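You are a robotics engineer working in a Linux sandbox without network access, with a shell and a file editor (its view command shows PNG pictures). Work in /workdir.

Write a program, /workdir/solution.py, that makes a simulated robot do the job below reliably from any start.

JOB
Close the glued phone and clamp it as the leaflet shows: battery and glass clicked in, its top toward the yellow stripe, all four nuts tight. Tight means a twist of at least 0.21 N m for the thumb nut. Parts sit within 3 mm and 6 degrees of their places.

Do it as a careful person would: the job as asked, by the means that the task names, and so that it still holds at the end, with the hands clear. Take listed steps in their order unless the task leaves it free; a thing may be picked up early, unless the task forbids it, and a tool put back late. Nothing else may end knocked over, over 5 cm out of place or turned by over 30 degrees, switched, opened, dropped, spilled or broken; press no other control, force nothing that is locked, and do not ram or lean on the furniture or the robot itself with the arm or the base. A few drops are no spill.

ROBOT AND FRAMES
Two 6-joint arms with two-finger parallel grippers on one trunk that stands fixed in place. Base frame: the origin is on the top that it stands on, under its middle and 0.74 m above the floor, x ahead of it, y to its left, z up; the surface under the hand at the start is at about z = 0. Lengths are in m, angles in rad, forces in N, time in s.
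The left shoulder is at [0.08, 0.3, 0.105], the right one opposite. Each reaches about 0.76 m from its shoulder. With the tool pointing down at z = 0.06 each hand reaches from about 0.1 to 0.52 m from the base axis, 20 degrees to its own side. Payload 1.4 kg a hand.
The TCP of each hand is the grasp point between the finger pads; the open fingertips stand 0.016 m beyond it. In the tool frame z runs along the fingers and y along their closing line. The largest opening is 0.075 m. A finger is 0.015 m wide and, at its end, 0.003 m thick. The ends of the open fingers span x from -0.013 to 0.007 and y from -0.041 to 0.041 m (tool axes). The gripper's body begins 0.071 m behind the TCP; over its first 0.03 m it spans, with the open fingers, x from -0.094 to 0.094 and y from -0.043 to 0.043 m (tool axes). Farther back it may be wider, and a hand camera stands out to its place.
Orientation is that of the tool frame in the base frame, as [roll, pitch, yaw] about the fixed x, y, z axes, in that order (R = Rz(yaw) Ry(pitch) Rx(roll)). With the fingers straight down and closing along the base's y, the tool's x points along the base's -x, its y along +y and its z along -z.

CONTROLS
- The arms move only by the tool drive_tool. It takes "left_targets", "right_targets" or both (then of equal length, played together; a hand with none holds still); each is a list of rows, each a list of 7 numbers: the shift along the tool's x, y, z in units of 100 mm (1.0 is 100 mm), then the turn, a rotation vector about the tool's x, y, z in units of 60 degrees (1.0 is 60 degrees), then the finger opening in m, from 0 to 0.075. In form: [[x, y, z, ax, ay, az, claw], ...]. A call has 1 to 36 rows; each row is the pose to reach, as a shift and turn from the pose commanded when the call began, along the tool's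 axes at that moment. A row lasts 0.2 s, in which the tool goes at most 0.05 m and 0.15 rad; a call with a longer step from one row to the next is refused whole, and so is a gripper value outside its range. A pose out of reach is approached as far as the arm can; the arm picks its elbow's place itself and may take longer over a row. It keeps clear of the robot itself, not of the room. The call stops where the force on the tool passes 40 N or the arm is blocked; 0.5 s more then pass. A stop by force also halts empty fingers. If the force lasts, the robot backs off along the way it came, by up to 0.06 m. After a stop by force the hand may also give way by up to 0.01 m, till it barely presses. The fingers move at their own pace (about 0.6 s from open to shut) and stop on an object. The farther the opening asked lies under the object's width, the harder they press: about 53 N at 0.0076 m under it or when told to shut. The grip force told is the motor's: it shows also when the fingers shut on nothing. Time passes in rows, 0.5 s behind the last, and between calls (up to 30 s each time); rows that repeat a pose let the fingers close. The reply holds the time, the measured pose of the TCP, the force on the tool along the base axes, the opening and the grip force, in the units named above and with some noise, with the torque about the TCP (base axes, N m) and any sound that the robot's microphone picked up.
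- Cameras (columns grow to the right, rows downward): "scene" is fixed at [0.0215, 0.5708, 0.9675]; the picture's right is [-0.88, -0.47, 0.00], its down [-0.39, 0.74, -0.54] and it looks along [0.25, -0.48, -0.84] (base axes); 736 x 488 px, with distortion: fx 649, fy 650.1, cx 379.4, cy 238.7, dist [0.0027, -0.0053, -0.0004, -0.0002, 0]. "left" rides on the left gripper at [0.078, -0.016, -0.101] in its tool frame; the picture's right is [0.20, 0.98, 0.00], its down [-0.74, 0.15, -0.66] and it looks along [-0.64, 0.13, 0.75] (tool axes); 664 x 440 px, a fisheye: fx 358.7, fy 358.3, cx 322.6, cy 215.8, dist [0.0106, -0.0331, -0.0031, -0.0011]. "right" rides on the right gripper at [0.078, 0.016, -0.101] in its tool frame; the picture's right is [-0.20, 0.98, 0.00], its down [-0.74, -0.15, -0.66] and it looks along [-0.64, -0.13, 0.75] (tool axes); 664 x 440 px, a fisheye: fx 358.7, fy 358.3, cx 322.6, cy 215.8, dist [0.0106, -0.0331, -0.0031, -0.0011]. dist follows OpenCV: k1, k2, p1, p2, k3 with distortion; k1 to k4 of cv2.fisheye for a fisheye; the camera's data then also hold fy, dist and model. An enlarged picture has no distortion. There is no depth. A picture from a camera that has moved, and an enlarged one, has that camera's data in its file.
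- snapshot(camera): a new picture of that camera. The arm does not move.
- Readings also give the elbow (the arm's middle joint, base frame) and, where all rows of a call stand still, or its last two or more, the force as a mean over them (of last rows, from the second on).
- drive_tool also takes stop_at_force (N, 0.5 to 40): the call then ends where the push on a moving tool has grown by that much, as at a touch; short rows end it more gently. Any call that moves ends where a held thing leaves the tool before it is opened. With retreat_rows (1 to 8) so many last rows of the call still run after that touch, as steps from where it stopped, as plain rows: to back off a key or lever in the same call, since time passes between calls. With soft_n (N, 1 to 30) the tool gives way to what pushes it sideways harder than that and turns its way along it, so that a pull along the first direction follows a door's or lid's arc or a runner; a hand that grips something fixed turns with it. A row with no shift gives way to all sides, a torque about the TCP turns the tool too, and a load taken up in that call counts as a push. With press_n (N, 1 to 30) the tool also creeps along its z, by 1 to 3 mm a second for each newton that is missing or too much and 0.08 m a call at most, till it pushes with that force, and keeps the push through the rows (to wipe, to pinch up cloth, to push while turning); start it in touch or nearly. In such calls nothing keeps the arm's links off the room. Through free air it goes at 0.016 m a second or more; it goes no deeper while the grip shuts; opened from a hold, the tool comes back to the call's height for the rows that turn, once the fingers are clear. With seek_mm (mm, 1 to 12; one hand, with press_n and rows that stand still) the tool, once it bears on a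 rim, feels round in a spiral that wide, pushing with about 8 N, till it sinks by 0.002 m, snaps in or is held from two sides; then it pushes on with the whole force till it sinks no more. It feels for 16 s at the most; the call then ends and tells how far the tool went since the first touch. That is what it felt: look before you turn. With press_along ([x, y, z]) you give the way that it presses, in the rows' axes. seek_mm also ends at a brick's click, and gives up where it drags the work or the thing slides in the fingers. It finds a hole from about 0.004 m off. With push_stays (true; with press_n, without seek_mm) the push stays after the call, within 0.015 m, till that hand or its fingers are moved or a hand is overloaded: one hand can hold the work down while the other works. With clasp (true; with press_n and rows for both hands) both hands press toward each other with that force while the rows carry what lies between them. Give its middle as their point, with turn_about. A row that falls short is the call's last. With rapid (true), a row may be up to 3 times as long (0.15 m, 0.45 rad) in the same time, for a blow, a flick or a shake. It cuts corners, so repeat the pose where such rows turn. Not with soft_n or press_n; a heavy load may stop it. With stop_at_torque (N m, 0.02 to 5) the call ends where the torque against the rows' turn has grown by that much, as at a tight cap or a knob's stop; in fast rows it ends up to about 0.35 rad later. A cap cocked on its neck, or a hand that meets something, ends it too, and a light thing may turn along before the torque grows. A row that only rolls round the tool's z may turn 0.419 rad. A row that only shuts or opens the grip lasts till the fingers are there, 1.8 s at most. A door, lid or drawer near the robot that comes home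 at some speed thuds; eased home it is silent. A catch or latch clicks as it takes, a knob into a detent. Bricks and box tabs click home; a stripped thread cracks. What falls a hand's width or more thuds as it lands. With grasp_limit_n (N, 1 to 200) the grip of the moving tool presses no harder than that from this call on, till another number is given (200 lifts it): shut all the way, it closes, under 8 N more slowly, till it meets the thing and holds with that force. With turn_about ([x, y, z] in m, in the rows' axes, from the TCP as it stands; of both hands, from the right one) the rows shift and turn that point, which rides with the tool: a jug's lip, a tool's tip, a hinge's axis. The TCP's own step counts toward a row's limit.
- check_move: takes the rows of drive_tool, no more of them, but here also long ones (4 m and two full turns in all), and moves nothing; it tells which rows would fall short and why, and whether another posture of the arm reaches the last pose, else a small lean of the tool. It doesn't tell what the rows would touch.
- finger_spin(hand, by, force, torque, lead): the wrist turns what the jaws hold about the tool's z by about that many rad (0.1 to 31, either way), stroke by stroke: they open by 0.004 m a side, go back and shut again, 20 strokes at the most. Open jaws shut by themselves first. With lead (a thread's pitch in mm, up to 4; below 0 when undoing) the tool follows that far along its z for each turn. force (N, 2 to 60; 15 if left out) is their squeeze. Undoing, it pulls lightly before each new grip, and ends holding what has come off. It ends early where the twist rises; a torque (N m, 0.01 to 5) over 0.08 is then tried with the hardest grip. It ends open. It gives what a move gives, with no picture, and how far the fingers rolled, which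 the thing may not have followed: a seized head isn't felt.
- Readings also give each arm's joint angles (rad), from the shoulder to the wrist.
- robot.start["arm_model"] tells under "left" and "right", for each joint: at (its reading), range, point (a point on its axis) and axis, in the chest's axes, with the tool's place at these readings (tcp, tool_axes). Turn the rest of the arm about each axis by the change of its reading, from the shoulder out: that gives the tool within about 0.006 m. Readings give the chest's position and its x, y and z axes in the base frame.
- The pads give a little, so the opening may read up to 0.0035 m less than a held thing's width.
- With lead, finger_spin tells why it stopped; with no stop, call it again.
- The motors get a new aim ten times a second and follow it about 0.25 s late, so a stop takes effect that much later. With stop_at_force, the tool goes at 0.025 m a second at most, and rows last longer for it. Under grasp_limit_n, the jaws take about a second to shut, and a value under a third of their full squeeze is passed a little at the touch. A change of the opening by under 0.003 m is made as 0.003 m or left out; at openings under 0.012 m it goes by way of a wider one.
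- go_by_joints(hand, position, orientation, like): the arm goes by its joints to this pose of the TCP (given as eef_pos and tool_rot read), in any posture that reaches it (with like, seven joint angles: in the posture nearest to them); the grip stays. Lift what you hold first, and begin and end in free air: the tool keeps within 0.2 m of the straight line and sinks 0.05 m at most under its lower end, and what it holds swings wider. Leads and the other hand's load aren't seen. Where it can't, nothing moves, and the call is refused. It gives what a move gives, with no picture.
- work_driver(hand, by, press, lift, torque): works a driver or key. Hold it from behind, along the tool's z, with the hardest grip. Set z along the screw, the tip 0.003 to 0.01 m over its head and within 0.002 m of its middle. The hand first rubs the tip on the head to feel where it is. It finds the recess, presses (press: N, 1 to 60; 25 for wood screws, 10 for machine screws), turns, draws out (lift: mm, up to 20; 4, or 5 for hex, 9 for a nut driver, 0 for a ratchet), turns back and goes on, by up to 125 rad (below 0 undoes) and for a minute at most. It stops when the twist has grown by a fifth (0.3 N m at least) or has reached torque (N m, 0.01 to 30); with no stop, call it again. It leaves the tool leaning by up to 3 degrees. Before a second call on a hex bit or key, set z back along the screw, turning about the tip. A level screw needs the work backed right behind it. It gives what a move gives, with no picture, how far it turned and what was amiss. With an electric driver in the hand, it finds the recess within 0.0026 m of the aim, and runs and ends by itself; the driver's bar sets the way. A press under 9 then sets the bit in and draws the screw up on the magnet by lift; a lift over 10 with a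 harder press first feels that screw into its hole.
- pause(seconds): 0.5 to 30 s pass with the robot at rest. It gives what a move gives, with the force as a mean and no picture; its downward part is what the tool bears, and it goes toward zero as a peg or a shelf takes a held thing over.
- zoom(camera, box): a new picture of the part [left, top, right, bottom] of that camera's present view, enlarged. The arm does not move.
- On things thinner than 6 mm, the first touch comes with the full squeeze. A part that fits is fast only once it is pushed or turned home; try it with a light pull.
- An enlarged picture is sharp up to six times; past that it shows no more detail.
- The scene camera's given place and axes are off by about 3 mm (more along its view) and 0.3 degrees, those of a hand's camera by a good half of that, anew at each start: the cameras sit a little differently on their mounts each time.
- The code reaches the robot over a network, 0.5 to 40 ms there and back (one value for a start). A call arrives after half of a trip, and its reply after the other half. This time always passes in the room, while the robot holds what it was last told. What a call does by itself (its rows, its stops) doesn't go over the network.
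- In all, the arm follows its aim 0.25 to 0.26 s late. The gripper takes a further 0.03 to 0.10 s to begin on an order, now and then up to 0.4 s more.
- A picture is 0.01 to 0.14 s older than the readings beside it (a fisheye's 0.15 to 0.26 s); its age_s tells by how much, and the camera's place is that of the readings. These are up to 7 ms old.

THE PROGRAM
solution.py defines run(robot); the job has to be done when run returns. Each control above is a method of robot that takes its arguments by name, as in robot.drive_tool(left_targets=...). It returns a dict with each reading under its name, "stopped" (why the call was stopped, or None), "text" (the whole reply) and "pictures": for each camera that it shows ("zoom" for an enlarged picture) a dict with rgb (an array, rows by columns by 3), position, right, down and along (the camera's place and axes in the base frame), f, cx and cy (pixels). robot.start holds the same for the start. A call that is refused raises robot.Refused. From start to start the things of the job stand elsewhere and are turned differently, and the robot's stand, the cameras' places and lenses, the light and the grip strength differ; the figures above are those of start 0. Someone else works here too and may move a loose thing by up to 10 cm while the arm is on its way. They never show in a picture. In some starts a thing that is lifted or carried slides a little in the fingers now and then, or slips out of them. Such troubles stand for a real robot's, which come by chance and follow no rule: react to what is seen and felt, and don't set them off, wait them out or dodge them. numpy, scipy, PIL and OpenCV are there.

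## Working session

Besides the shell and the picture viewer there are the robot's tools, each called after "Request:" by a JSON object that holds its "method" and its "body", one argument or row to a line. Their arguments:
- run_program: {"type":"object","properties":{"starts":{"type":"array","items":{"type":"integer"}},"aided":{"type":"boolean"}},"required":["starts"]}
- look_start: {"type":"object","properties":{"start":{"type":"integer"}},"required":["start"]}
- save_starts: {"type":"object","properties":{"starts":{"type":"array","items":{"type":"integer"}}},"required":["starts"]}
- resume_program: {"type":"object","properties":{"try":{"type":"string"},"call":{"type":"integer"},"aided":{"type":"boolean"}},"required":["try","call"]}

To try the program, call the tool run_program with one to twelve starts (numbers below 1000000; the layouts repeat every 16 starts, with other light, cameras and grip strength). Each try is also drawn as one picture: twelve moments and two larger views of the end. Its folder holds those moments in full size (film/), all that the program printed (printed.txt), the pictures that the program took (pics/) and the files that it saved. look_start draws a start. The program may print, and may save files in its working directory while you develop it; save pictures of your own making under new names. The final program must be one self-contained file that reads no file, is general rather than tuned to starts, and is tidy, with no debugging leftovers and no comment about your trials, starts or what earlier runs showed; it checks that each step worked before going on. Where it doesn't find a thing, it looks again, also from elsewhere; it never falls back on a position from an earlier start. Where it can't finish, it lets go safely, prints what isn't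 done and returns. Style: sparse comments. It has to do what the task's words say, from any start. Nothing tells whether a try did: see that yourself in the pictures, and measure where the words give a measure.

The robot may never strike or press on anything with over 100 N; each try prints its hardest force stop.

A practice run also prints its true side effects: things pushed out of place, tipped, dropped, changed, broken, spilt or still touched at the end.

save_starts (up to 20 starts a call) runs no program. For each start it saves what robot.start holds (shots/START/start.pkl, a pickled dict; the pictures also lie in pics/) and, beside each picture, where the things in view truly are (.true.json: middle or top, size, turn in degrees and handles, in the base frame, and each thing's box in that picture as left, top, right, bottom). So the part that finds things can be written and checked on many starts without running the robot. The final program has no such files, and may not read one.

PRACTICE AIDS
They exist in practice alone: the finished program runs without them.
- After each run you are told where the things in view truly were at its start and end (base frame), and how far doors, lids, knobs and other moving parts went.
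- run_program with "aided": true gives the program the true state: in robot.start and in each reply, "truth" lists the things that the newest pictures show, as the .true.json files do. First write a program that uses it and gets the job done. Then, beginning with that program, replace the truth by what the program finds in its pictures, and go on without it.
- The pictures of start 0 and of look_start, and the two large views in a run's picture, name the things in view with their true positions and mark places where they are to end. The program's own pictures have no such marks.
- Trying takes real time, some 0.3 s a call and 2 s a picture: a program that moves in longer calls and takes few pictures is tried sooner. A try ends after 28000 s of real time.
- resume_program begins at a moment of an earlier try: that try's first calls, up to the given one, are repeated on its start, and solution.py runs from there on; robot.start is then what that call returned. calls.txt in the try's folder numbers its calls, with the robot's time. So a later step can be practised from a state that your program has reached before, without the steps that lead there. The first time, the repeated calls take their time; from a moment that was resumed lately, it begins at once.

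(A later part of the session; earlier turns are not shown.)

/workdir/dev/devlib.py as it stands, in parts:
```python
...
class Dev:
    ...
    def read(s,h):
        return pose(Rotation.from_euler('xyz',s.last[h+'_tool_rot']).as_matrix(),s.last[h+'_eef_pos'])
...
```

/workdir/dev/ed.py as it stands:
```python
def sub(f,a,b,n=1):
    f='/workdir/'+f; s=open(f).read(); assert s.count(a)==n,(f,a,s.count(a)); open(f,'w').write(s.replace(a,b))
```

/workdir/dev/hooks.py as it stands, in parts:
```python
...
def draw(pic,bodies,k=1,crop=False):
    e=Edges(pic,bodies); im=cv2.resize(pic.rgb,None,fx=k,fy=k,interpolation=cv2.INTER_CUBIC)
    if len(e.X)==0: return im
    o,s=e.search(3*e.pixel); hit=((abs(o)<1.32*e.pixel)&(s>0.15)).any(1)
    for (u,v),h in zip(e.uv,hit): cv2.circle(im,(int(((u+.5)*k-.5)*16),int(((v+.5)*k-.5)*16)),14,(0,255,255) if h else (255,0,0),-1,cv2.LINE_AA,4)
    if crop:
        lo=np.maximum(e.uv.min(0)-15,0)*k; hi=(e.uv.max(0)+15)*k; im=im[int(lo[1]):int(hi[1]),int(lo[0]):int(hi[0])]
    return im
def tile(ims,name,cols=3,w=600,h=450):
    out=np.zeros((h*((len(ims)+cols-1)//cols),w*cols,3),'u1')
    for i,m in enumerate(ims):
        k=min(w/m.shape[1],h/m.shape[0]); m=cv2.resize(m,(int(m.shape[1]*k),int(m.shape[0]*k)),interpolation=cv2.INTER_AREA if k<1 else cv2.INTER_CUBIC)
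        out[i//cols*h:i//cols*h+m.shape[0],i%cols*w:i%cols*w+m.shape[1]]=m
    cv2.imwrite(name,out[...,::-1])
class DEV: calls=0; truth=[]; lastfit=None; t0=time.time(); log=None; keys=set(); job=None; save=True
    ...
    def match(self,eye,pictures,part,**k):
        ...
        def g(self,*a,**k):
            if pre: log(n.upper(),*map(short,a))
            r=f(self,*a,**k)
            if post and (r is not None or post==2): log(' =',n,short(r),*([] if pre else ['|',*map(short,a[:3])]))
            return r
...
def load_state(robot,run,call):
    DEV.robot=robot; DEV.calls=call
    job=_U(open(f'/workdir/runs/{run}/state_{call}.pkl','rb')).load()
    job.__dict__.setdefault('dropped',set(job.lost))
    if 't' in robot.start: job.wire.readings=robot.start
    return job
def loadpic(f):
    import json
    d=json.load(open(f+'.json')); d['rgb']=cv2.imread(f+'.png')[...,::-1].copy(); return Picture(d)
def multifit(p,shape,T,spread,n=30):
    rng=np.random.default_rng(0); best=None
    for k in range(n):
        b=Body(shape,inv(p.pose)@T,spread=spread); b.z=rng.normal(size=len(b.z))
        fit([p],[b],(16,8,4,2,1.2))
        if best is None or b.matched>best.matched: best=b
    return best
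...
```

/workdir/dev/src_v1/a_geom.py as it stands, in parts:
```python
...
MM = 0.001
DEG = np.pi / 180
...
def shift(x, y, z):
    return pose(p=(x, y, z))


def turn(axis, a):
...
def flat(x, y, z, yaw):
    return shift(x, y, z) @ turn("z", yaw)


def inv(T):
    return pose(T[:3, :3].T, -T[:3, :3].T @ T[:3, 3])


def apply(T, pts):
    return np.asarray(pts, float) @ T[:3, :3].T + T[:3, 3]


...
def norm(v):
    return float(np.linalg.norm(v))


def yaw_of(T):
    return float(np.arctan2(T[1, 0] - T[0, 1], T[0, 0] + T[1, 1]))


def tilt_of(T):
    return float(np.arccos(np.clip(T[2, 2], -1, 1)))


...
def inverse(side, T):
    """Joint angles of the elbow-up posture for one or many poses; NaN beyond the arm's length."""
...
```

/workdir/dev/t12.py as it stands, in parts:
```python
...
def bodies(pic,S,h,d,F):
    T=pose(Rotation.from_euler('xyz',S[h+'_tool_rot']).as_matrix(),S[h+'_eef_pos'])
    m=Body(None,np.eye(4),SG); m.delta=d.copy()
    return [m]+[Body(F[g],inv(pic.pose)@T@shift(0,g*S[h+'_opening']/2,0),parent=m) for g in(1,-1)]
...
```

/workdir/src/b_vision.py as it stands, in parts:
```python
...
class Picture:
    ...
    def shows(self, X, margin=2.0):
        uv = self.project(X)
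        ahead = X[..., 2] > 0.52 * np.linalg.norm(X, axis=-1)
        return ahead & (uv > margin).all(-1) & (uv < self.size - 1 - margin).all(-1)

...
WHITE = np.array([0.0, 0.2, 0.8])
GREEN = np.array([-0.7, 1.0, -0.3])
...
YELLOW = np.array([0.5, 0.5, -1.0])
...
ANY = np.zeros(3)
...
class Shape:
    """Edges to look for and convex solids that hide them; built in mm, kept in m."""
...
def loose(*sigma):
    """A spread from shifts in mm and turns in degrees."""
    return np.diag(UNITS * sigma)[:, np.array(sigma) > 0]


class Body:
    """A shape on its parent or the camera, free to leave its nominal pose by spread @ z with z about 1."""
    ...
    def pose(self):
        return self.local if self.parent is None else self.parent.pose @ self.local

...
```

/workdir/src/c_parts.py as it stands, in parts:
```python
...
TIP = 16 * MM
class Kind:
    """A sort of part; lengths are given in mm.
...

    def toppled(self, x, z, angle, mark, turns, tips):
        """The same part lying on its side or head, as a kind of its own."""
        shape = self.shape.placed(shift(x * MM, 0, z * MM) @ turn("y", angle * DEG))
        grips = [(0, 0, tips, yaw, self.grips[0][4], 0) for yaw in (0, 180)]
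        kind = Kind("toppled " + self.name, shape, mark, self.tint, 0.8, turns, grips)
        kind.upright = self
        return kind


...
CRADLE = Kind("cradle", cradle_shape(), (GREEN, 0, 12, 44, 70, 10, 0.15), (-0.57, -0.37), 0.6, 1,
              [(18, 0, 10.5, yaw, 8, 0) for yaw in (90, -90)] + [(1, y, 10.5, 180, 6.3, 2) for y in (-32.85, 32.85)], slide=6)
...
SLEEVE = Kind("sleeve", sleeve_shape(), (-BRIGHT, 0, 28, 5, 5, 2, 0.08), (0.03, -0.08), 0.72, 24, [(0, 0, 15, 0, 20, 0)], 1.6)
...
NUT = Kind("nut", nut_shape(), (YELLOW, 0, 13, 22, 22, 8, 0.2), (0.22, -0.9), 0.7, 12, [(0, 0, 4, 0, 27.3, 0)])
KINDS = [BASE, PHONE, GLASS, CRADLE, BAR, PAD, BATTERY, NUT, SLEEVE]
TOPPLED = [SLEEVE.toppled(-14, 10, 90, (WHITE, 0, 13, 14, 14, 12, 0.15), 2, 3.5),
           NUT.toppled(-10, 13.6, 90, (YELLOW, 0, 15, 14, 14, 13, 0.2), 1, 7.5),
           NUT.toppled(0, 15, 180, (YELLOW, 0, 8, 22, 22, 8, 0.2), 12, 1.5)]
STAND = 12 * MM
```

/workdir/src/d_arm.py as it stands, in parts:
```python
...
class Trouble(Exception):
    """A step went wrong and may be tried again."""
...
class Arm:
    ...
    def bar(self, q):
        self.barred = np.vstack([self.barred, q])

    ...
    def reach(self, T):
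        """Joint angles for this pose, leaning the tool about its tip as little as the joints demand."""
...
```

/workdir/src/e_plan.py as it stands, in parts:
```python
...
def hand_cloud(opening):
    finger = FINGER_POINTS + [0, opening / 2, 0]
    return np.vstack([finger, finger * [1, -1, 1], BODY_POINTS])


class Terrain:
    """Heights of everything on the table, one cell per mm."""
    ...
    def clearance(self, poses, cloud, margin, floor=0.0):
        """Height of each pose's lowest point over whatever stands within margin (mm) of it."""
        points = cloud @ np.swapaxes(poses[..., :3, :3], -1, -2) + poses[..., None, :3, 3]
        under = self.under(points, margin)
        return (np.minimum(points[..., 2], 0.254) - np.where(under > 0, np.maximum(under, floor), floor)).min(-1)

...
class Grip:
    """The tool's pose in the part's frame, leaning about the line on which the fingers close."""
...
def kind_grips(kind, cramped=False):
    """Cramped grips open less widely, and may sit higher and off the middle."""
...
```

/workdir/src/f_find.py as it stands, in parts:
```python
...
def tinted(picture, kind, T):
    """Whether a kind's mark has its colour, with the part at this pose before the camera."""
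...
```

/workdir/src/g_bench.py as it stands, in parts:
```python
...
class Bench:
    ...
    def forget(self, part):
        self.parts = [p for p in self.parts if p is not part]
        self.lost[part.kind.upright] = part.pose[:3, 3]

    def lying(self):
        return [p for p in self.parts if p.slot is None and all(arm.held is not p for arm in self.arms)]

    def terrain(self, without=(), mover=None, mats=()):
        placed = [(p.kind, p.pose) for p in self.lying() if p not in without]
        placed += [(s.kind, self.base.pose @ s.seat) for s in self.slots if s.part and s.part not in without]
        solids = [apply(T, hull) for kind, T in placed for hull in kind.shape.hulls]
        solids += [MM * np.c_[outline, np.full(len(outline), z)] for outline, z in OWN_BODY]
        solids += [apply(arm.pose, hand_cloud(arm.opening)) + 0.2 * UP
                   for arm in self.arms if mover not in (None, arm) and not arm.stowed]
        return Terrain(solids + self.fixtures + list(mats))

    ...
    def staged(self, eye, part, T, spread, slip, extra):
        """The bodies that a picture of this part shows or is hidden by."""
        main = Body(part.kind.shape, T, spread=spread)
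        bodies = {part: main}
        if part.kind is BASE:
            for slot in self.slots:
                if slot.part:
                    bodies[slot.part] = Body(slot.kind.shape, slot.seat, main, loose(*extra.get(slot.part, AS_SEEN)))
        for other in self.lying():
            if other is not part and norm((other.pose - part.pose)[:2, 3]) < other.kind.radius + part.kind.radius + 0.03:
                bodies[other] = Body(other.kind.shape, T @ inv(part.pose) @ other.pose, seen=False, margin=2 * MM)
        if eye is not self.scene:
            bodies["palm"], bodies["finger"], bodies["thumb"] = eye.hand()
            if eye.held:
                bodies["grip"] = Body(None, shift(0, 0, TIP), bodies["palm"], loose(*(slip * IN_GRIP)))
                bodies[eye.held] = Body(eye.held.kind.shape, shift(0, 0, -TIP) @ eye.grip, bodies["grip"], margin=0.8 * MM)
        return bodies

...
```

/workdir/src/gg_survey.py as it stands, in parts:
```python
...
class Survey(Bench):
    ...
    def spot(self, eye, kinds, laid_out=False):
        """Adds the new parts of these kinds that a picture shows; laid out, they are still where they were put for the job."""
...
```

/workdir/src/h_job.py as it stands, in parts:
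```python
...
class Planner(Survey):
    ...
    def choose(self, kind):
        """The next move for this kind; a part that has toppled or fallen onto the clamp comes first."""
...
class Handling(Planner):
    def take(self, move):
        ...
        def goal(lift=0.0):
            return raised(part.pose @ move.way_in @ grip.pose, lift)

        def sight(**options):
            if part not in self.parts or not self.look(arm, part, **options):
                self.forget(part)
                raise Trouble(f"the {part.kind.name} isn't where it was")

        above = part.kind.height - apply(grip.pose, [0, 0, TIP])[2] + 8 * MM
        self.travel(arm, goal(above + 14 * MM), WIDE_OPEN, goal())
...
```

View /workdir/runs/029_start205/film.png

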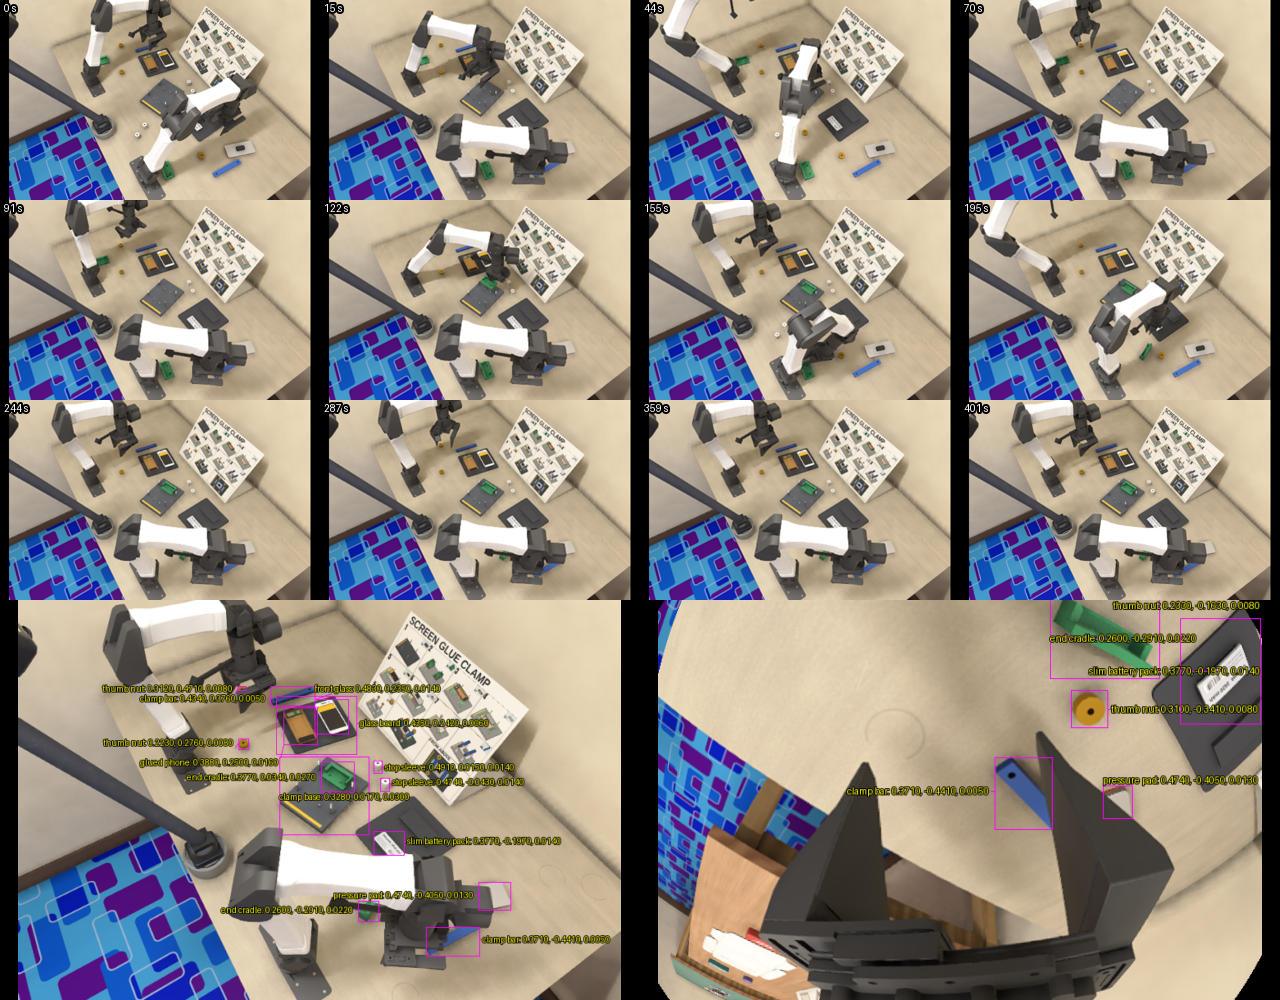

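```bash
cd /workdir; cp -r src dev/src_v2; cat > /tmp/e1.py <<'EOF'
exec(open('dev/ed.py').read())
sub('src/g_bench.py','''    def terrain(self, without=(), mover=None, mats=()):
        placed = [(p.kind, p.pose) for p in self.lying() if p not in without]
        placed += [(s.kind, self.base.pose @ s.seat) for s in self.slots if s.part and s.part not in without]
        solids = [apply(T, hull) for kind, T in placed for hull in kind.shape.hulls]
''','''    def placed(self):
        return [(p, p.pose) for p in self.lying()] + [(s.part, self.base.pose @ s.seat) for s in self.slots if s.part]

    def terrain(self, without=(), mover=None, mats=()):
        solids = [apply(T, hull) for part, T in self.placed() if part not in without for hull in part.kind.shape.hulls]
''')
sub('src/g_bench.py','''        for other in self.lying():
            if other is not part and norm((other.pose - part.pose)[:2, 3]) < other.kind.radius + part.kind.radius + 0.03:
                bodies[other] = Body(other.kind.shape, T @ inv(part.pose) @ other.pose, seen=False, margin=2 * MM)
''','''        for other, pose in self.placed():
            rise = max((pose - part.pose)[2, 3], 0)
            near = norm((pose - part.pose)[:2, 3]) < other.kind.radius + part.kind.radius + 0.03 + rise
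            if near and other not in bodies and (not other.slot or rise > 10 * MM):
                bodies[other] = Body(other.kind.shape, T @ inv(part.pose) @ pose, seen=False, margin=2 * MM)
''')
sub('src/h_job.py','''                self.forget(part)
                raise Trouble(f"the {part.kind.name} isn't where it was")
''','''                self.forget(part)
                arm.bar(arm.reach(goal()))
                raise Trouble(f"the {part.kind.name} isn't where it was")
''')
sub('src/c_parts.py','''    def toppled(self, x, z, angle, mark, turns, tips):
        """The same part lying on its side or head, as a kind of its own."""
        shape = self.shape.placed(shift(x * MM, 0, z * MM) @ turn("y", angle * DEG))
        grips = [(0, 0, tips, yaw, self.grips[0][4], 0) for yaw in (0, 180)]
        kind = Kind("toppled " + self.name, shape, mark, self.tint, 0.8, turns, grips)
''','''    def toppled(self, x, z, angle, mark, proof, turns, *tips):
        """The same part lying on its side or head, as a kind of its own."""
        shape = self.shape.placed(shift(x * MM, 0, z * MM) @ turn("y", angle * DEG))
        grips = [(*place, yaw, self.grips[-1][4], 0) for place in tips for yaw in (0, 180)]
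        kind = Kind("toppled " + self.name, shape, mark, self.tint, proof, turns, grips)
''')
sub('src/c_parts.py','''TOPPLED = [SLEEVE.toppled(-14, 10, 90, (WHITE, 0, 13, 14, 14, 12, 0.15), 2, 3.5),
           NUT.toppled(-10, 13.6, 90, (YELLOW, 0, 15, 14, 14, 13, 0.2), 1, 7.5),
           NUT.toppled(0, 15, 180, (YELLOW, 0, 8, 22, 22, 8, 0.2), 12, 1.5)]
''','''TOPPLED = [SLEEVE.toppled(-14, 10, 90, (WHITE, 0, 13, 14, 14, 12, 0.15), 0.8, 2, (0, 0, 3.5)),
           NUT.toppled(-10, 13.6, 90, (YELLOW, 0, 15, 14, 14, 13, 0.2), 0.8, 1, (0, 0, 7.5)),
           NUT.toppled(0, 15, 180, (YELLOW, 0, 8, 22, 22, 8, 0.2), 0.8, 12, (0, 0, 1.5)),
           CRADLE.toppled(-11, 22, 90, (GREEN, 0, 20, 26, 70, 14, 0.15), 0.65, 1, (3, 32.85, 16), (3, -32.85, 16))]
''')
EOF
python3 /tmp/e1.py; cat dev/t35.py; cat dev/t34.py; cat dev/load.py; cat dev/res.sh; sed -n 1,140p src/b_vision.py
```

```text
import sys; sys.argv.append('x')
exec(open('/workdir/dev/t30.py').read())
class R: start={}
CS=[(114,617,SLEEVE,(505,44,10)),(120,612,SLEEVE,(209,96,10)),(121,558,SLEEVE,(221,218,10)),(115,822,NUT,(257,-69,14)),(122,309,CRADLE,None)]
for s,call,kind,p in CS:
    run=f'025_start{s}'; n=0; seen=[]; call=max(int(f.split('_')[-1][:-4]) for f in glob.glob(f'/workdir/runs/{run}/state_*'))
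    if s==122: continue
    for f in sorted(glob.glob(f'/workdir/runs/{run}/pics/*.json'),key=lambda f:int(f.split('/')[-1].split('_')[0])):
        name=f.split('_')[-1][:-5]
        if name not in('left','right') or int(f.split("/")[-1].split("_")[0])<{114:640,120:660,121:9999,115:860}[s]: continue
        if not seen: job0=load_state(R(),run,call); P=job0.base.pose[:3,3]+[0,0,.03] if p is None else np.array(p)*MM
        d=json.load(open(f)); d['rgb']=np.zeros((440,664,3),'u1'); pic=Picture(d); X=apply(inv(pic.pose),P)
        if any(norm(pic.pose-o)<0.1 for o in seen): continue
        seen.append(pic.pose)
        if not(pic.shows(X,30) and norm(X)<.36 and pic.pose[2,3]>.17): continue
        job=load_state(R(),run,call); arm=job.arms[name=='right']; pic=loadpic(f[:-5]); job.dropped={kind}; job.parts=[q for q in job.parts if q.slot or q.kind is not kind]
        j=json.load(open(f'/workdir/runs/{run}/pics/000_{name}.json')) if 0 else None
        arm.link=inverse(name,pic.pose@inv(arm.mount)); arm.held=None; job.wire.readings[name+'_opening']=.075
        job.wire.picture=lambda c,box=None: pic; job.wire.pause=lambda:None; job.look=lambda *a,**k: True
        known=set(job.parts); t=time.time(); job.spot(arm,[kind])
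        print(s,f.split('/')[-1],f'd {norm(X):.2f}',[(q.kind.name,TOPPLED.index(q.kind) if q.kind in TOPPLED else '',(q.pose[:3,3]/MM).round().tolist(),round(tilt_of(q.pose)/DEG)) for q in job.parts if q not in known],f'{time.time()-t:.1f}s',flush=True)
        n+=1
        if n>=12: break
import sys; sys.argv.append('x')
exec(open('/workdir/dev/t32.py').read())
def show(job,m):
    if not m: return None
    g=m.grip; return f'{m.part.kind.name} {m.arm.name} tilt {g.tilt/DEG:.0f} tip {(apply(g.pose,[0,0,TIP])/MM).round(1)} room {g.room/MM:.0f} cost {m.cost:.1f} -> '+(f'slot {job.slots.index(m.slot)}' if m.slot else f'{(m.way_out[:3,3]/MM).round()} tipped {tilt_of(m.way_out)/DEG:.0f}')
for s,kind in CASES:
    job,p,o,call=case(s,kind); t=time.time(); print(s,call,show(job,job.choose(kind)),f'{time.time()-t:.1f}s',flush=True)
rng=np.random.default_rng(0)
for s,call in [(120,None),(121,None),(115,None)]:
  run=f'025_start{s}'; call=max(int(f.split('_')[-1][:-4]) for f in glob.glob(f'/workdir/runs/{run}/state_*'))
  for k in range(8):
    job=load_state(R(),run,call); form=TOPPLED[0 if s!=115 else 1+k%2]
    while True:
        xy=job.spots[rng.integers(len(job.spots))]
        if job.terrain().under(xy,16)==0 and min(norm(xy-ROOT[a]) for a in ROOT)<.5: break
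    p=Part(job.belief,form,flat(*xy,rng.uniform(0,6.3)),ON_TABLE); job.parts.append(p); t=time.time()
    print(s,(xy/MM).round(),round(yaw_of(p.pose)/DEG),show(job,job.choose(form.upright)),f'{time.time()-t:.1f}s',flush=True)
import glob as _g
for _f in sorted(_g.glob('/workdir/src/*.py')): exec(compile(open(_f).read(),_f,'exec'))
exec(compile(open('/workdir/dev/hooks.py').read(),'hooks','exec'))
#!/bin/bash
# RUN CALL UNTIL
cat > /workdir/solution.py <<EOF
exec(open('/workdir/dev/load.py').read())
_run=run
def run(robot):
    globals()['run']=_run
    def assemble(self):
        for k,slot in enumerate(self.slots[:$3]): self.persist(lambda: self.advance(slot.kind), lambda: sum(s.done for s in self.slots) > k)
    Job.assemble=assemble; Job.retire=lambda s: None; Job.tighten=lambda s,slot: None
    devrun(robot,resume=('$1',$2))
EOF


# ---------------------------------------------------------------- pictures

class Picture:
    def __init__(self, data):
        self.rgb = data["rgb"]
        self.focal = np.array([data["f"], data.get("fy", data["f"])], float)
        self.centre = np.array([data["cx"], data["cy"]], float)
        self.fisheye = data.get("model") == "fisheye"
        self.dist = np.array(data.get("dist", np.zeros(5)), float)
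        u, _, vt = np.linalg.svd(np.array([data["right"], data["down"], data["along"]]).T)
        self.pose = pose(u @ vt, data["position"])
        self.size = np.array(self.rgb.shape[1::-1])
        self.blurs = {}

    def warp(self, r):
        k = self.dist
        if not self.fisheye:
            return r * (1 + k[0] * r ** 2 + k[1] * r ** 4)
        t = np.arctan(r)
        return t * (1 + t * t * (k[0] + t * t * (k[1] + t * t * (k[2] + t * t * k[3]))))

    def project(self, X):
        """Pixels of points given in the camera's frame."""
        X = np.asarray(X, float)
        xy = X[..., :2] / np.maximum(X[..., 2:], 0.3 * np.linalg.norm(X, axis=-1, keepdims=True))
        r = np.linalg.norm(xy, axis=-1, keepdims=True) + 1e-12
        return xy / r * self.warp(r) * self.focal + self.centre

    def rays(self, uv):
        xy = (np.asarray(uv, float) - self.centre) / self.focal
        d = np.linalg.norm(xy, axis=-1, keepdims=True) + 1e-12
        if self.fisheye or self.dist.any():
            table = np.tan(np.linspace(0, 1.25, 600))
            xy = xy / d * np.interp(d, self.warp(table), table)
        return unit(np.concatenate([xy, np.ones_like(d)], -1))

    def shows(self, X, margin=2.0):
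        uv = self.project(X)
        ahead = X[..., 2] > 0.52 * np.linalg.norm(X, axis=-1)
        return ahead & (uv > margin).all(-1) & (uv < self.size - 1 - margin).all(-1)

    def blurred(self, sigma):
        if sigma not in self.blurs:
            self.blurs[sigma] = cv2.GaussianBlur(self.rgb.astype(np.float32), (0, 0), sigma)
        return self.blurs[sigma]


# ---------------------------------------------------------------- shapes

# A cue weighs the change of log colour across an edge; it is positive toward the part.
BRIGHT = np.array([1, 1, 1]) / 3
WHITE = np.array([0.0, 0.2, 0.8])
GREEN = np.array([-0.7, 1.0, -0.3])
BLUE = np.array([-1.0, 0.0, 1.0])
YELLOW = np.array([0.5, 0.5, -1.0])
COPPER = np.array([1.0, -0.5, -0.5])
DARK = np.array([-1.0, 0.0, 0.0])
ANY = np.zeros(3)


def rect(x0, x1, y0, y1):
    return np.array([[x0, y0], [x1, y0], [x1, y1], [x0, y1]], float)


def ring(x, y, r, n=16):
    a = (np.arange(n) + 0.5) * 2 * np.pi / n
    return np.c_[x + r * np.cos(a), y + r * np.sin(a)]


def rounded(hx, hy, r, n=3):
    a = np.linspace(0, np.pi / 2, n + 1)
    return np.vstack([np.c_[sx * (hx - r) + r * np.cos(a + k * np.pi / 2), sy * (hy - r) + r * np.sin(a + k * np.pi / 2)]
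                      for k, (sx, sy) in enumerate([(1, 1), (-1, 1), (-1, -1), (1, -1)])])


class Shape:
    """Edges to look for and convex solids that hide them; built in mm, kept in m."""

    def __init__(self, spacing=2.0, graze=0.08):
        self.spacing, self.graze = spacing, graze
        self.edges = np.zeros((0, 8, 3))
        self.rods, self.axis = [], UP
        self.solids, self.hulls = [], []
        self.points = np.zeros((0, 3))

    def placed(self, T):
        s = Shape(graze=0.0)
        s.edges = self.edges.copy()
        s.edges[:, :6] = s.edges[:, :6] @ T[:3, :3].T
        s.edges[:, 0] += T[:3, 3]
        s.rods, s.axis = [[*apply(T, rod[:3]), *rod[3:]] for rod in self.rods], T[:3, :3] @ self.axis
        for hull in self.hulls:
            s.solid(apply(T, hull) / MM)
        return s

    def edge(self, a, b, n1, n2, outer, crease):
        """Edge a-b with face 1 on its left; a cue of None leaves that case out."""
        a, b = np.array(a, float), np.array(b, float)
        d, length = unit(b - a), norm(b - a)
        count = max(1, int(length / self.spacing + 0.37))
        rows = np.zeros((count, 8, 3))
        rows[:, 0] = (a + np.outer((np.arange(count) + 0.5) / count, b - a)) * MM
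        cues = [np.full(3, np.nan) if c is None else c for c in (outer, crease)]
        rows[:, 1:] = [d, n1, n2, np.cross(n1, d), np.cross(d, n2), *cues]
        self.edges = np.concatenate([self.edges, rows])

    def solid(self, points):
        points = np.array(points, float) * MM
        planes = ConvexHull(points).equations
        self.solids.append(planes[np.unique(planes.round(6), axis=0, return_index=True)[1]])
        self.hulls.append(points)
        self.points = np.vstack([self.points, points])

    def block(self, poly, z0, z1):
        self.solid([[x, y, z] for x, y in poly for z in (z0, z1)])

    def rim(self, poly, z, outer, crease, up=1):
        for a, b in zip(poly, np.roll(poly, -1, 0)):
            side = unit(np.array([b[1] - a[1], a[0] - b[0], 0]))
            self.edge([*a, z], [*b, z], *((UP, side) if up > 0 else (side, -UP)), outer, crease)

    def corners(self, poly, z0, z1, outer):
        sides = unit(np.c_[(np.roll(poly, -1, 0) - poly)[:, ::-1] * [1, -1], np.zeros(len(poly))])
        for i, p in enumerate(poly):
            self.edge([*p, z0], [*p, z1], sides[i - 1], sides[i], outer, None)

    def prism(self, poly, z0, z1, outer, crease=BRIGHT):
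        self.block(poly, z0, z1)
        self.rim(poly, z1, outer, crease)
        self.rim(poly, z0, outer, None, up=-1)
        self.corners(poly, z0, z1, outer)

    def decal(self, poly, z, cue, up=1):
        for a, b in zip(poly[::up], np.roll(poly[::up], -1, 0)):
            self.edge([*a, z], [*b, z], up * UP, up * UP, None, cue)

    def hole(self, x, y, r, z, cue=-BRIGHT, up=1):
        self.decal(ring(x, y, r), z, cue, up)
```

```bash
cd /workdir; cat dev/t30.py | head -20; cat > dev/t36.py <<'EOF'
import sys,glob,json; sys.argv.append('x')
exec(open('/workdir/dev/load.py').read())
class R: start={}
run='029_start205'; call=170; P=np.array([260,-291,22])*MM; seen=[]; ims=[]
fs=sorted(glob.glob(f'/workdir/runs/{run}/pics/*.json'),key=lambda f:int(f.split('/')[-1].split('_')[0]))
print(len(fs),fs[-1])
for f in fs:
    name=f.split('_')[-1][:-5]
    if name not in('left','right') or int(f.split("/")[-1].split("_")[0])<188: continue
    d=json.load(open(f)); d['rgb']=np.zeros((440,664,3),'u1'); pic=Picture(d); X=apply(inv(pic.pose),P)
    if any(norm(pic.pose-o)<0.1 for o in seen): continue
    seen.append(pic.pose)
    if not(pic.shows(X,30) and norm(X)<.36 and pic.pose[2,3]>.17): continue
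    job=load_state(R(),run,call); arm=job.arms[name=='right']; pic=loadpic(f[:-5]); job.dropped={CRADLE}; job.parts=[q for q in job.parts if q.slot or q.kind is not CRADLE]
    arm.link=inverse(name,pic.pose@inv(arm.mount)); arm.held=None; job.wire.readings[name+'_opening']=.075
    job.wire.picture=lambda c,box=None: pic; job.wire.pause=lambda:None; job.look=lambda *a,**k: True
    known=set(job.parts); t=time.time(); job.spot(arm,[CRADLE])
    new=[q for q in job.parts if q not in known]
    print(f.split('/')[-1],f'd {norm(X):.2f}',[(q.kind.name,(q.pose[:3,3]/MM).round().tolist(),round(yaw_of(q.pose)/DEG),round(tilt_of(q.pose)/DEG)) for q in new],f'{time.time()-t:.1f}s',flush=True)
    if new:
        B,_=job.match(arm,[pic],new[0]); print('  sup',B[new[0]].support,B[new[0]].shown); ims.append(draw(pic,[B[new[0]]],3,True)); last=job
tile(ims[:9],'/tmp/a.png',3,450,350)
m=last.choose(CRADLE); g=m.grip; print(m.arm.name,g.tilt/DEG,apply(g.pose,[0,0,TIP])/MM,m.cost,m.way_out[:3,3]/MM,tilt_of(m.way_out)/DEG)
print([(round(g.tilt/DEG),round(yaw_of(g.pose)/DEG),round(g.pose[1,3]/MM)) for g in kind_grips(TOPPLED[3])])
EOF
python3 dev/t36.py
```

```text
exec(open('/workdir/dev/load.py').read())
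import glob,json
CASES=[(114,(505,44,10),560),(120,(209,96,10),625),(121,(221,218,10),565),(115,(257,-69,14),810)]
def views(s,p,after,n=4):
    out=[]
    for f in sorted(glob.glob(f'/workdir/runs/025_start{s}/pics/*.json'),key=lambda f:int(f.split('/')[-1].split('_')[0])):
        if 'true' in f or 'zoom' in f or int(f.split('/')[-1].split('_')[0])<after+60: continue
        d=json.load(open(f)); d['rgb']=np.zeros((440,664,3),'u1'); P=Picture(d); X=apply(inv(P.pose),np.array(p)*MM)
        if P.shows(X,40) and (norm(X)<0.36 or 'scene' in f) and all(norm(P.pose-o[1].pose)>0.2 for o in out): out.append((f[:-5],P,P.project(X)))
    return out[:n]
if __name__=='__main__' and len(sys.argv)<2:
    ims=[]
    for s,p,after in CASES:
        v=views(s,p,after,6)
        for f,P,uv in v:
            im=cv2.imread(f+'.png')[...,::-1]; u,w=uv.astype(int); r=30 if 'scene' in f else 75; ims.append(im[max(w-r,0):w+r,max(u-r,0):u+r])
        ims+=[np.zeros((9,9,3),'u1')]*(6-len(v))
    tile(ims,'/tmp/a.png',6,250,250)
130 /workdir/runs/029_start205/pics/427_scene.json
218_right.json d 0.27 [('toppled cradle', [264.0, -295.0, -0.0], 116, 0)] 1.6s
  sup 0.6519748935942452 1.0
223_right.json d 0.28 [] 1.3s
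228_right.json d 0.30 [] 1.7s
236_right.json d 0.30 [] 1.7s
260_right.json d 0.26 [('toppled cradle', [264.0, -296.0, 2.0], 115, 14)] 1.4s
  sup 0.7598067114589637 0.8058608058608059
363_right.json d 0.28 [] 0.9s
367_right.json d 0.31 [] 1.0s
372_right.json d 0.34 [] 1.1s
408_right.json d 0.31 [] 1.0s
412_right.json d 0.33 [] 1.0sTraceback (most recent call last):
  File "/workdir/dev/t36.py", line 23, in <module>
    m=last.choose(CRADLE); g=m.grip; print(m.arm.name,g.tilt/DEG,apply(g.pose,[0,0,TIP])/MM,m.cost,m.way_out[:3,3]/MM,tilt_of(m.way_out)/DEG)
                             ^^^^^^
AttributeError: 'NoneType' object has no attribute 'grip'
```

```bash
cd /workdir; cat > dev/t37.py <<'EOF'
import sys,glob,json
exec(open('/workdir/dev/load.py').read())
ims=[]; K=TOPPLED[3]
for n in (218,223,228,236,260,363,367,372,408):
    pic=loadpic(f'/workdir/runs/029_start205/pics/{n}_right'); best=None
    b=multifit(pic,K.shape,flat(.264,-.295,0,116*DEG),loose(10,10,10,2,2,4),40)
    print(n,round(b.support,2),round(b.shown,2),((pic.pose@b.pose)[:3,3]/MM).round(),round(tilt_of(pic.pose@b.pose)/DEG), tinted(pic,K,b.pose))
    ims.append(draw(pic,[b],4,True))
tile(ims,'/tmp/a.png',3,500,400)
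print([(round(g.tilt/DEG),round(yaw_of(g.pose)/DEG),round(g.pose[1,3]/MM)) for g in kind_grips(K)])
EOF
python3 dev/t37.py; cat src/f_find.py
```

```text
218 0.65 1.0 [ 253. -287.   -6.] 2 True
223 0.64 0.98 [ 247. -287.   -6.] 2 True
228 0.64 1.0 [ 256. -283.   -4.] 2 True
236 0.65 1.0 [ 250. -286.   -6.] 2 True
260 0.71 0.95 [ 255. -283.   -3.] 2 True
363 0.99 0.66 [ 256. -278.   -2.] 1 True
367 1.0 0.77 [ 264. -279.    1.] 2 True
372 1.0 0.76 [ 271. -280.    1.] 1 True
408 0.98 0.65 [ 268. -279.   -1.] 1 True
[(-40, 0, 33), (-40, 0, -33)]


# ---------------------------------------------------------------- first guesses from colours

CELL = 2 * MM
STRIP = 4 * MM


def top_view(picture, camera, low, high, z):
    """Log colours of the plane at height z between two corners; rows run along y."""
    x, y = np.meshgrid(np.arange(low[0], high[0], CELL, np.float32), np.arange(low[1], high[1], CELL, np.float32))
    uv = picture.project(apply(inv(camera), np.stack([x, y, np.full_like(x, z)], -1))).astype(np.float32)
    image = picture.blurred(max(0.7, 0.4 * CELL * picture.focal[0] / camera[2, 3]))
    return np.log(cv2.remap(image, uv, None, cv2.INTER_LINEAR, borderMode=cv2.BORDER_REPLICATE) + 8)


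def contrast(plane, length, width, gap):
    """How far the mean in a box tops the highest of the means in four strips round it."""
    def mean(a, b):
        return cv2.blur(plane, tuple(2 * int(v / CELL / 2) + 1 for v in (a, b)))

    ends, sides = mean(STRIP, width), mean(length, STRIP)
    far = [int(round((v / 2 + gap + STRIP / 2) / CELL)) for v in (length, width)]
    around = [np.roll(strip, g * n, axis) for strip, n, axis in ((ends, far[0], 1), (sides, far[1], 0)) for g in (1, -1)]
    return mean(length, width) - np.max(around, 0)


def marks(colours, kind):
    """Cells and turns at which a kind's mark stands out, the clearest first."""
    cue, _, _, length, width, gap, least = kind.mark
    plane = colours @ cue.astype(np.float32)
    size, found = np.array(plane.shape[::-1]), []
    for degrees in range(0, 180, 10) if length != width else [0]:
        M = cv2.getRotationMatrix2D((0, 0), degrees, 1)
        corners = rect(0, size[0], 0, size[1]) @ M[:, :2].T
        M[:, 2] = -corners.min(0)
        turned = cv2.warpAffine(plane, M, tuple(int(v) for v in np.ptp(corners, axis=0)), borderMode=cv2.BORDER_REPLICATE)
        score = contrast(turned, length * MM, width * MM, gap * MM)
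        peaks = (score > least) & (score == cv2.dilate(score, np.ones((9, 9))))
        cells = (np.argwhere(peaks)[:, ::-1] - M[:, 2]) @ M[:, :2]
        found += [(s, cell, degrees * DEG) for s, cell in zip(score[peaks], cells) if (cell > 2).all() and (cell < size - 3).all()]
    best = []
    for _, cell, yaw in sorted(found, key=lambda f: -f[0]):
        if all(norm(cell - other) * CELL > max(length, width, 30) * MM / 2 for other, _ in best):
            best.append((cell, yaw))
    return best


def tinted(picture, kind, T):
    """Whether a kind's mark has its colour, with the part at this pose before the camera."""
    _, x, z, length, width, _, _ = kind.mark
    length, width = (14, 14) if kind is SLEEVE else (0.6 * length, 0.6 * width)
    points = MM * np.array([(x + a * length, b * width, z) for a in np.linspace(-0.5, 0.5, 5) for b in np.linspace(-0.5, 0.5, 5)])
    uv = picture.project(apply(T, points)).astype(np.float32)
    logs = np.log(np.median(cv2.remap(picture.blurred(0.7), uv[None], None, cv2.INTER_LINEAR)[0], 0) + 8)
    if kind in TOPPLED and kind.upright is SLEEVE and logs[1] < np.log(0.65 * np.median(picture.rgb[..., 1]) + 8):
        return False
    return norm(logs[::2] - logs[1] - kind.tint) < 0.15 + 0.38 * norm(kind.tint)
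```

View /tmp/a.png

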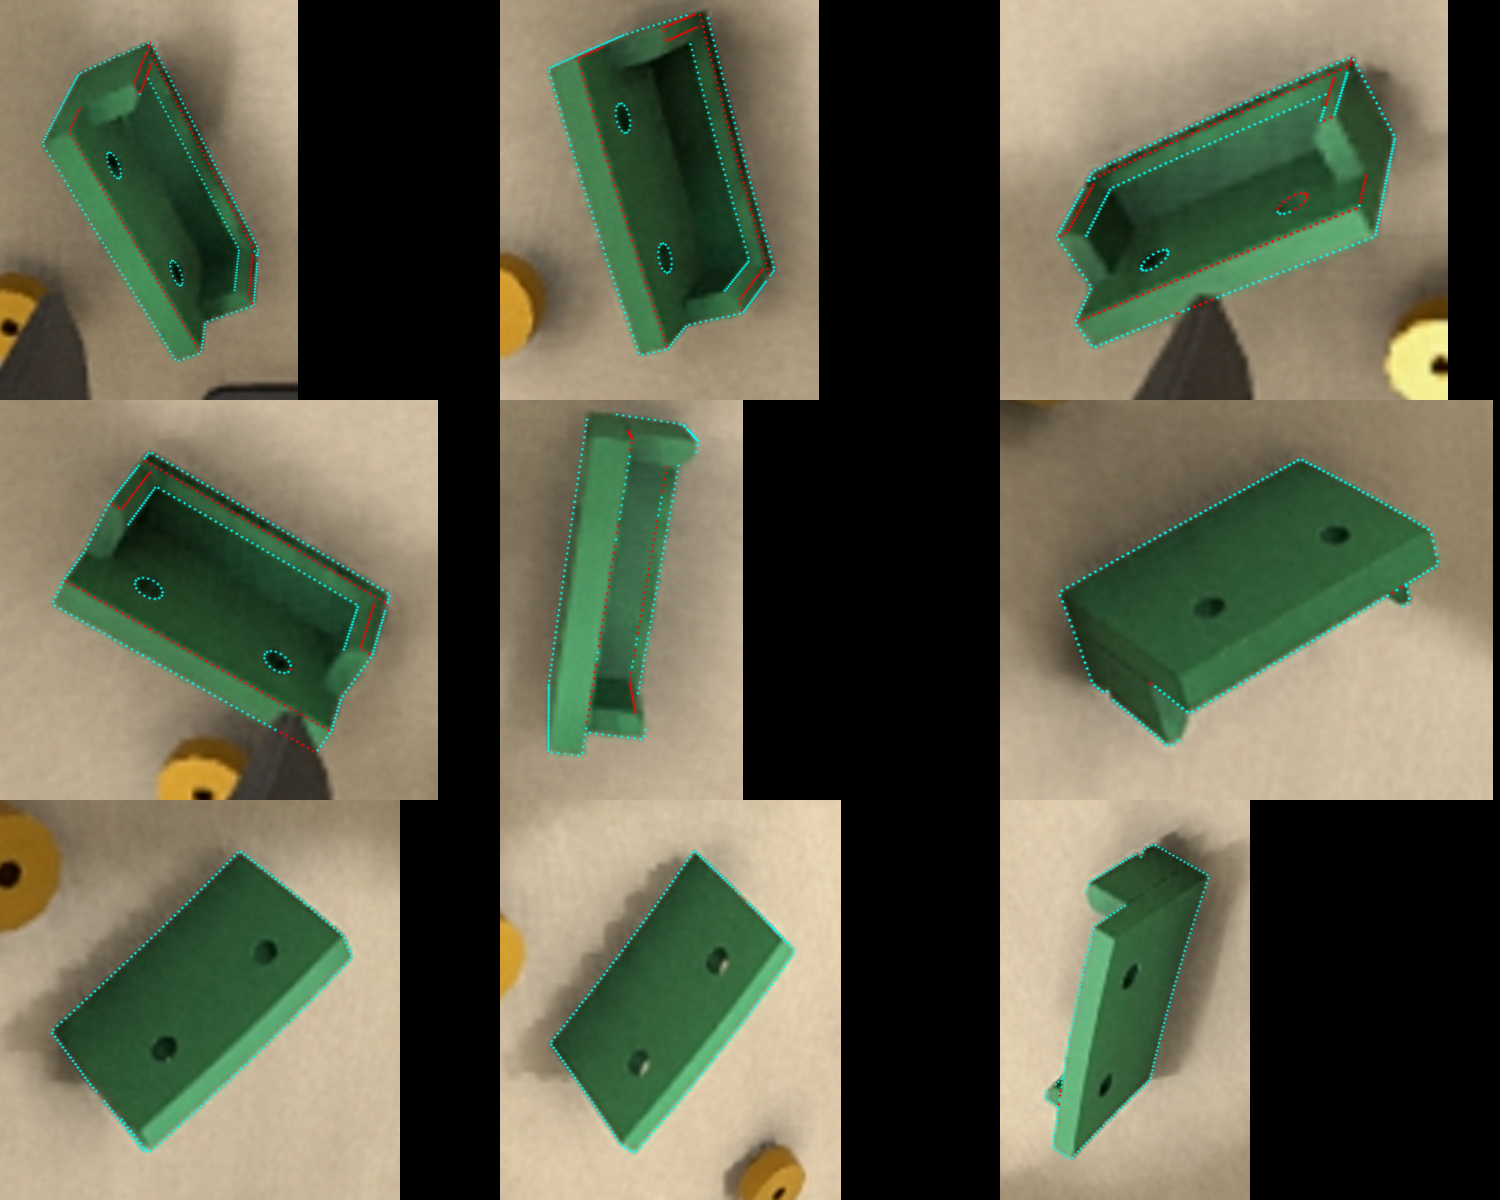

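```bash
cd /workdir; cat > /tmp/e1.py <<'EOF'
exec(open('dev/ed.py').read())
sub('src/b_vision.py','''    def placed(self, T):
        s = Shape(graze=0.0)
        s.edges = self.edges.copy()
''','''    def placed(self, T):
        """The shape turned over, so that either side of a crease may be the brighter one."""
        s = Shape(graze=0.0)
        s.edges = self.edges.copy()
        s.edges[(s.edges[:, 2] != s.edges[:, 3]).any(1), 7] *= ANY
''')
sub('src/c_parts.py','0.65, 1, (3, 32.85, 16), (3, -32.85, 16))]','0.75, 1, (6, 32.85, 14), (6, -32.85, 14))]')
EOF
python3 /tmp/e1.py; python3 dev/t36.py; grep -n "def tool_down" -A8 src/*.py; sed -n 140,329p src/b_vision.py | grep -n "shown" 
```

```text
130 /workdir/runs/029_start205/pics/427_scene.json
218_right.json d 0.27 [('toppled cradle', [264.0, -295.0, -0.0], 115, 1)] 1.4s
  sup 0.9369939473694603 1.0
223_right.json d 0.28 [('toppled cradle', [264.0, -295.0, 1.0], 116, 1)] 1.3s
  sup 0.9537507876298318 0.9835294117647059
228_right.json d 0.30 [('toppled cradle', [264.0, -297.0, -1.0], 116, 1)] 1.2s
  sup 0.9091783941677861 0.971764705882353
236_right.json d 0.30 [] 1.4s
260_right.json d 0.26 [] 1.1s
363_right.json d 0.28 [] 0.9s
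367_right.json d 0.31 [] 1.0s
372_right.json d 0.34 [] 1.1s
408_right.json d 0.31 [] 1.0s
412_right.json d 0.33 [] 1.0s
right 35.0 [  6.   -32.85  17.15] 6.903842782477906 [ 220.   -340.     10.34] 70.0
[(0, 0, 33), (-5, 0, 33), (-10, 0, 33), (-15, 0, 33), (-20, 0, 33), (-25, 0, 33), (-30, 0, 33), (-35, 0, 33), (-40, 0, 33), (35, 180, 33), (0, 0, -33), (-5, 0, -33), (-10, 0, -33), (-15, 0, -33), (-20, 0, -33), (-25, 0, -33), (-30, 0, -33), (-35, 0, -33), (-40, 0, -33), (35, 180, -33)]
src/a_geom.py:160:def tool_down(p, yaw, tilt=0.0):
src/a_geom.py-161-    """Tool pose at p: the camera looks toward yaw, the fingers lean that way by tilt."""
src/a_geom.py-162-    return flat(*p, yaw) @ turn("y", np.pi - tilt)
57:        self.count = self.matched = self.shown = 0
105:        self.shown = np.bincount(owner, minlength=len(bodies)) / facing
```

```bash
cd /workdir; cat > /tmp/t.py <<'EOF'
exec(open('/workdir/dev/load.py').read())
K=TOPPLED[3]
for h in K.shape.hulls: print((h.min(0)/MM).round(1),(h.max(0)/MM).round(1))
it=Terrain(K.shape.hulls)
for yaw in (0,180):
  for t in (-40,-35,-20,0,20,35):
    g=Grip((6,32.85,14,yaw,6.3,0),t*DEG); print(yaw,t,g.pose[:3,2].round(2),g.pose[:3,0].round(2),round(it.clearance(g.pose,hand_cloud(g.width+5*MM),1,floor=-1.0)/MM,1), round(tilt_of(turn('y',-70*DEG)@g.pose)/DEG))
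EOF
python3 /tmp/t.py; sed -n 1,45p src/a_geom.py
```

```text
[-11. -36.   0.] [-3.5 36.  44. ]
[ -3.5 -36.    0. ] [11.5 36.   8. ]
[-3.5 29.7  8. ] [11.5 36.  30. ]
[ -3.5 -36.    8. ] [ 11.5 -29.7  30. ]
0 -40 [-0.64  0.   -0.77] [-0.77  0.    0.64] 6.0 150
0 -35 [-0.57  0.   -0.82] [-0.82  0.    0.57] 6.0 145
0 -20 [-0.34  0.   -0.94] [-0.94  0.    0.34] 6.0 130
0 0 [ 0.  0. -1.] [-1.  0. -0.] 6.0 110
0 20 [ 0.34  0.   -0.94] [-0.94  0.   -0.34] -23.5 90
0 35 [ 0.57  0.   -0.82] [-0.82  0.   -0.57] -26.8 75
180 -40 [ 0.64 -0.   -0.77] [ 0.77 -0.    0.64] -28.9 70
180 -35 [ 0.57 -0.   -0.82] [ 0.82 -0.    0.57] -28.3 75
180 -20 [ 0.34 -0.   -0.94] [ 0.94 -0.    0.34] -26.7 90
180 0 [-0.  0. -1.] [ 1. -0. -0.] -25.0 110
180 20 [-0.34  0.   -0.94] [ 0.94 -0.   -0.34] -17.0 130
180 35 [-0.57  0.   -0.82] [ 0.82 -0.   -0.57] 5.1 145
from collections import Counter, namedtuple
from functools import lru_cache

import cv2
import numpy as np
from scipy.spatial import ConvexHull
from scipy.spatial.transform import Rotation

MM = 0.001
DEG = np.pi / 180
UP = np.array([0.0, 0.0, 1.0])
UNITS = np.array([MM] * 3 + [DEG] * 3)


# ---------------------------------------------------------------- geometry

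def pose(R=None, p=None):
    T = np.eye(4)
    if R is not None:
        T[:3, :3] = R
    if p is not None:
        T[:3, 3] = p
    return T


def shift(x, y, z):
    return pose(p=(x, y, z))


def turn(axis, a):
    i, j = ((1, 2), (2, 0), (0, 1))["xyz".index(axis)]
    T = np.zeros(np.shape(a) + (4, 4)) + np.eye(4)
    T[..., i, i] = T[..., j, j] = np.cos(a)
    T[..., j, i] = np.sin(a)
    T[..., i, j] = -T[..., j, i]
    return T


def flat(x, y, z, yaw):
    return shift(x, y, z) @ turn("z", yaw)


def inv(T):
    return pose(T[:3, :3].T, -T[:3, :3].T @ T[:3, 3])
```

```bash
cd /workdir; ls runs/029_start205 | grep state; sed -n 394,402p runs/029_start205/log.txt | cut -c1-150; sed -n 186,196p runs/029_start205/calls.txt | cut -c1-120
```

```text
state_142.pkl
state_144.pkl
state_170.pkl
state_188.pkl
state_99.pkl
[187] DROP cradle [ 291. -291.   96.]
[187] TROUBLE Trouble injected drop in follow carry
[187] RECOVER
[188] FORGET cradle@[ 301. -277.   97.]/111/0
[188] STATE cradle
[188] TRAVEL right [ 215. -259.  150.] 0.075
[192]  obs review right base OK sup 0.94 sh 0.76 n 301 z 1.4 [ 1.8 -0.6 -0.3 -0.  -0.  -0.2] fits 1 0.0s
[192]  obs review right phone OK sup 0.69 sh 0.67 n 241 z 2.9 [ 0.5 -0.1 -1.8 -0.1 -0.1  0. ] fits 4 0.0s
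[192]  obs review right glass OK sup 0.90 sh 1.00 n 229 z 0.6 [-0.1 -0.2  0.1 -0.1 -0.1 -0. ] fits 4 0.0s
186 196.1 s drive_tool
187 196.8 s go_by_joints
188 197.8 s pause
189 197.9 s check_move
190 199.6 s drive_tool
191 200.6 s pause
192 200.6 s snapshot
193 201.1 s zoom
194 201.5 s check_move
195 203.0 s drive_tool
196 204.0 s pause
```

```bash
cd /workdir; bash dev/res.sh 029_start205 188 2
```

```text
(no output)
```

Request:
{"method": "resume_program", "body": {
  "try": "029_start205",
  "call": 188,
  "aided": true
}}

```text
start 205: the program ran to its end; ended at 268 s after 67 calls; force stops 0; side effects: none; picture: runs/030_start205/film.png
truly, at the start (base frame, m): clamp base middle [0.328, 0.017, 0.03], turned 19.0 degrees; end cradle middle [0.165, 0.409, 0.011], turned 81.0 degrees; end cradle middle [0.149, -0.315, 0.011], turned 170.0 degrees; stop sleeve middle [0.168, -0.086, 0.014], turned -51.0 degrees; stop sleeve middle [0.491, 0.015, 0.014], turned -7.0 degrees; stop sleeve middle [0.474, -0.043, 0.014], turned 40.0 degrees; stop sleeve middle [0.116, -0.113, 0.014], turned 161.0 degrees; clamp bar middle [0.434, 0.376, 0.005], turned -97.0 degrees; clamp bar middle [0.371, -0.441, 0.005], turned 85.0 degrees; glued phone middle [0.388, 0.25, 0.016], turned -99.0 degrees; pressure pad middle [0.474, -0.405, 0.013], turned -20.0 degrees; thumb nut middle [0.223, 0.276, 0.008], turned 0.0 degrees; thumb nut middle [0.312, 0.471, 0.008], turned 54.0 degrees; thumb nut middle [0.31, -0.341, 0.008], turned -149.0 degrees; thumb nut middle [0.233, -0.163, 0.008], turned -155.0 degrees; slim battery pack middle [0.377, -0.197, 0.014], turned -87.0 degrees
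truly, at the end (base frame, m): clamp base middle [0.328, 0.017, 0.03], turned 19.0 degrees; end cradle middle [0.377, 0.034, 0.027], turned 19.0 degrees; end cradle middle [0.28, 0.001, 0.027], turned -161.0 degrees; stop sleeve middle [0.168, -0.086, 0.014], turned -51.0 degrees; stop sleeve middle [0.491, 0.015, 0.014], turned -7.0 degrees; stop sleeve middle [0.474, -0.043, 0.014], turned 40.0 degrees; stop sleeve middle [0.116, -0.113, 0.014], turned 161.0 degrees; clamp bar middle [0.434, 0.376, 0.005], turned -97.0 degrees; clamp bar middle [0.371, -0.441, 0.005], turned 85.0 degrees; glued phone middle [0.388, 0.25, 0.016], turned -99.0 degrees; pressure pad middle [0.474, -0.405, 0.013], turned -20.0 degrees; thumb nut middle [0.223, 0.276, 0.008], turned 0.0 degrees; thumb nut middle [0.312, 0.471, 0.008], turned 54.0 degrees; thumb nut middle [0.31, -0.341, 0.008], turned -149.0 degrees; thumb nut middle [0.233, -0.163, 0.008], turned -155.0 degrees; slim battery pack middle [0.377, -0.197, 0.014], turned -87.0 degrees
```

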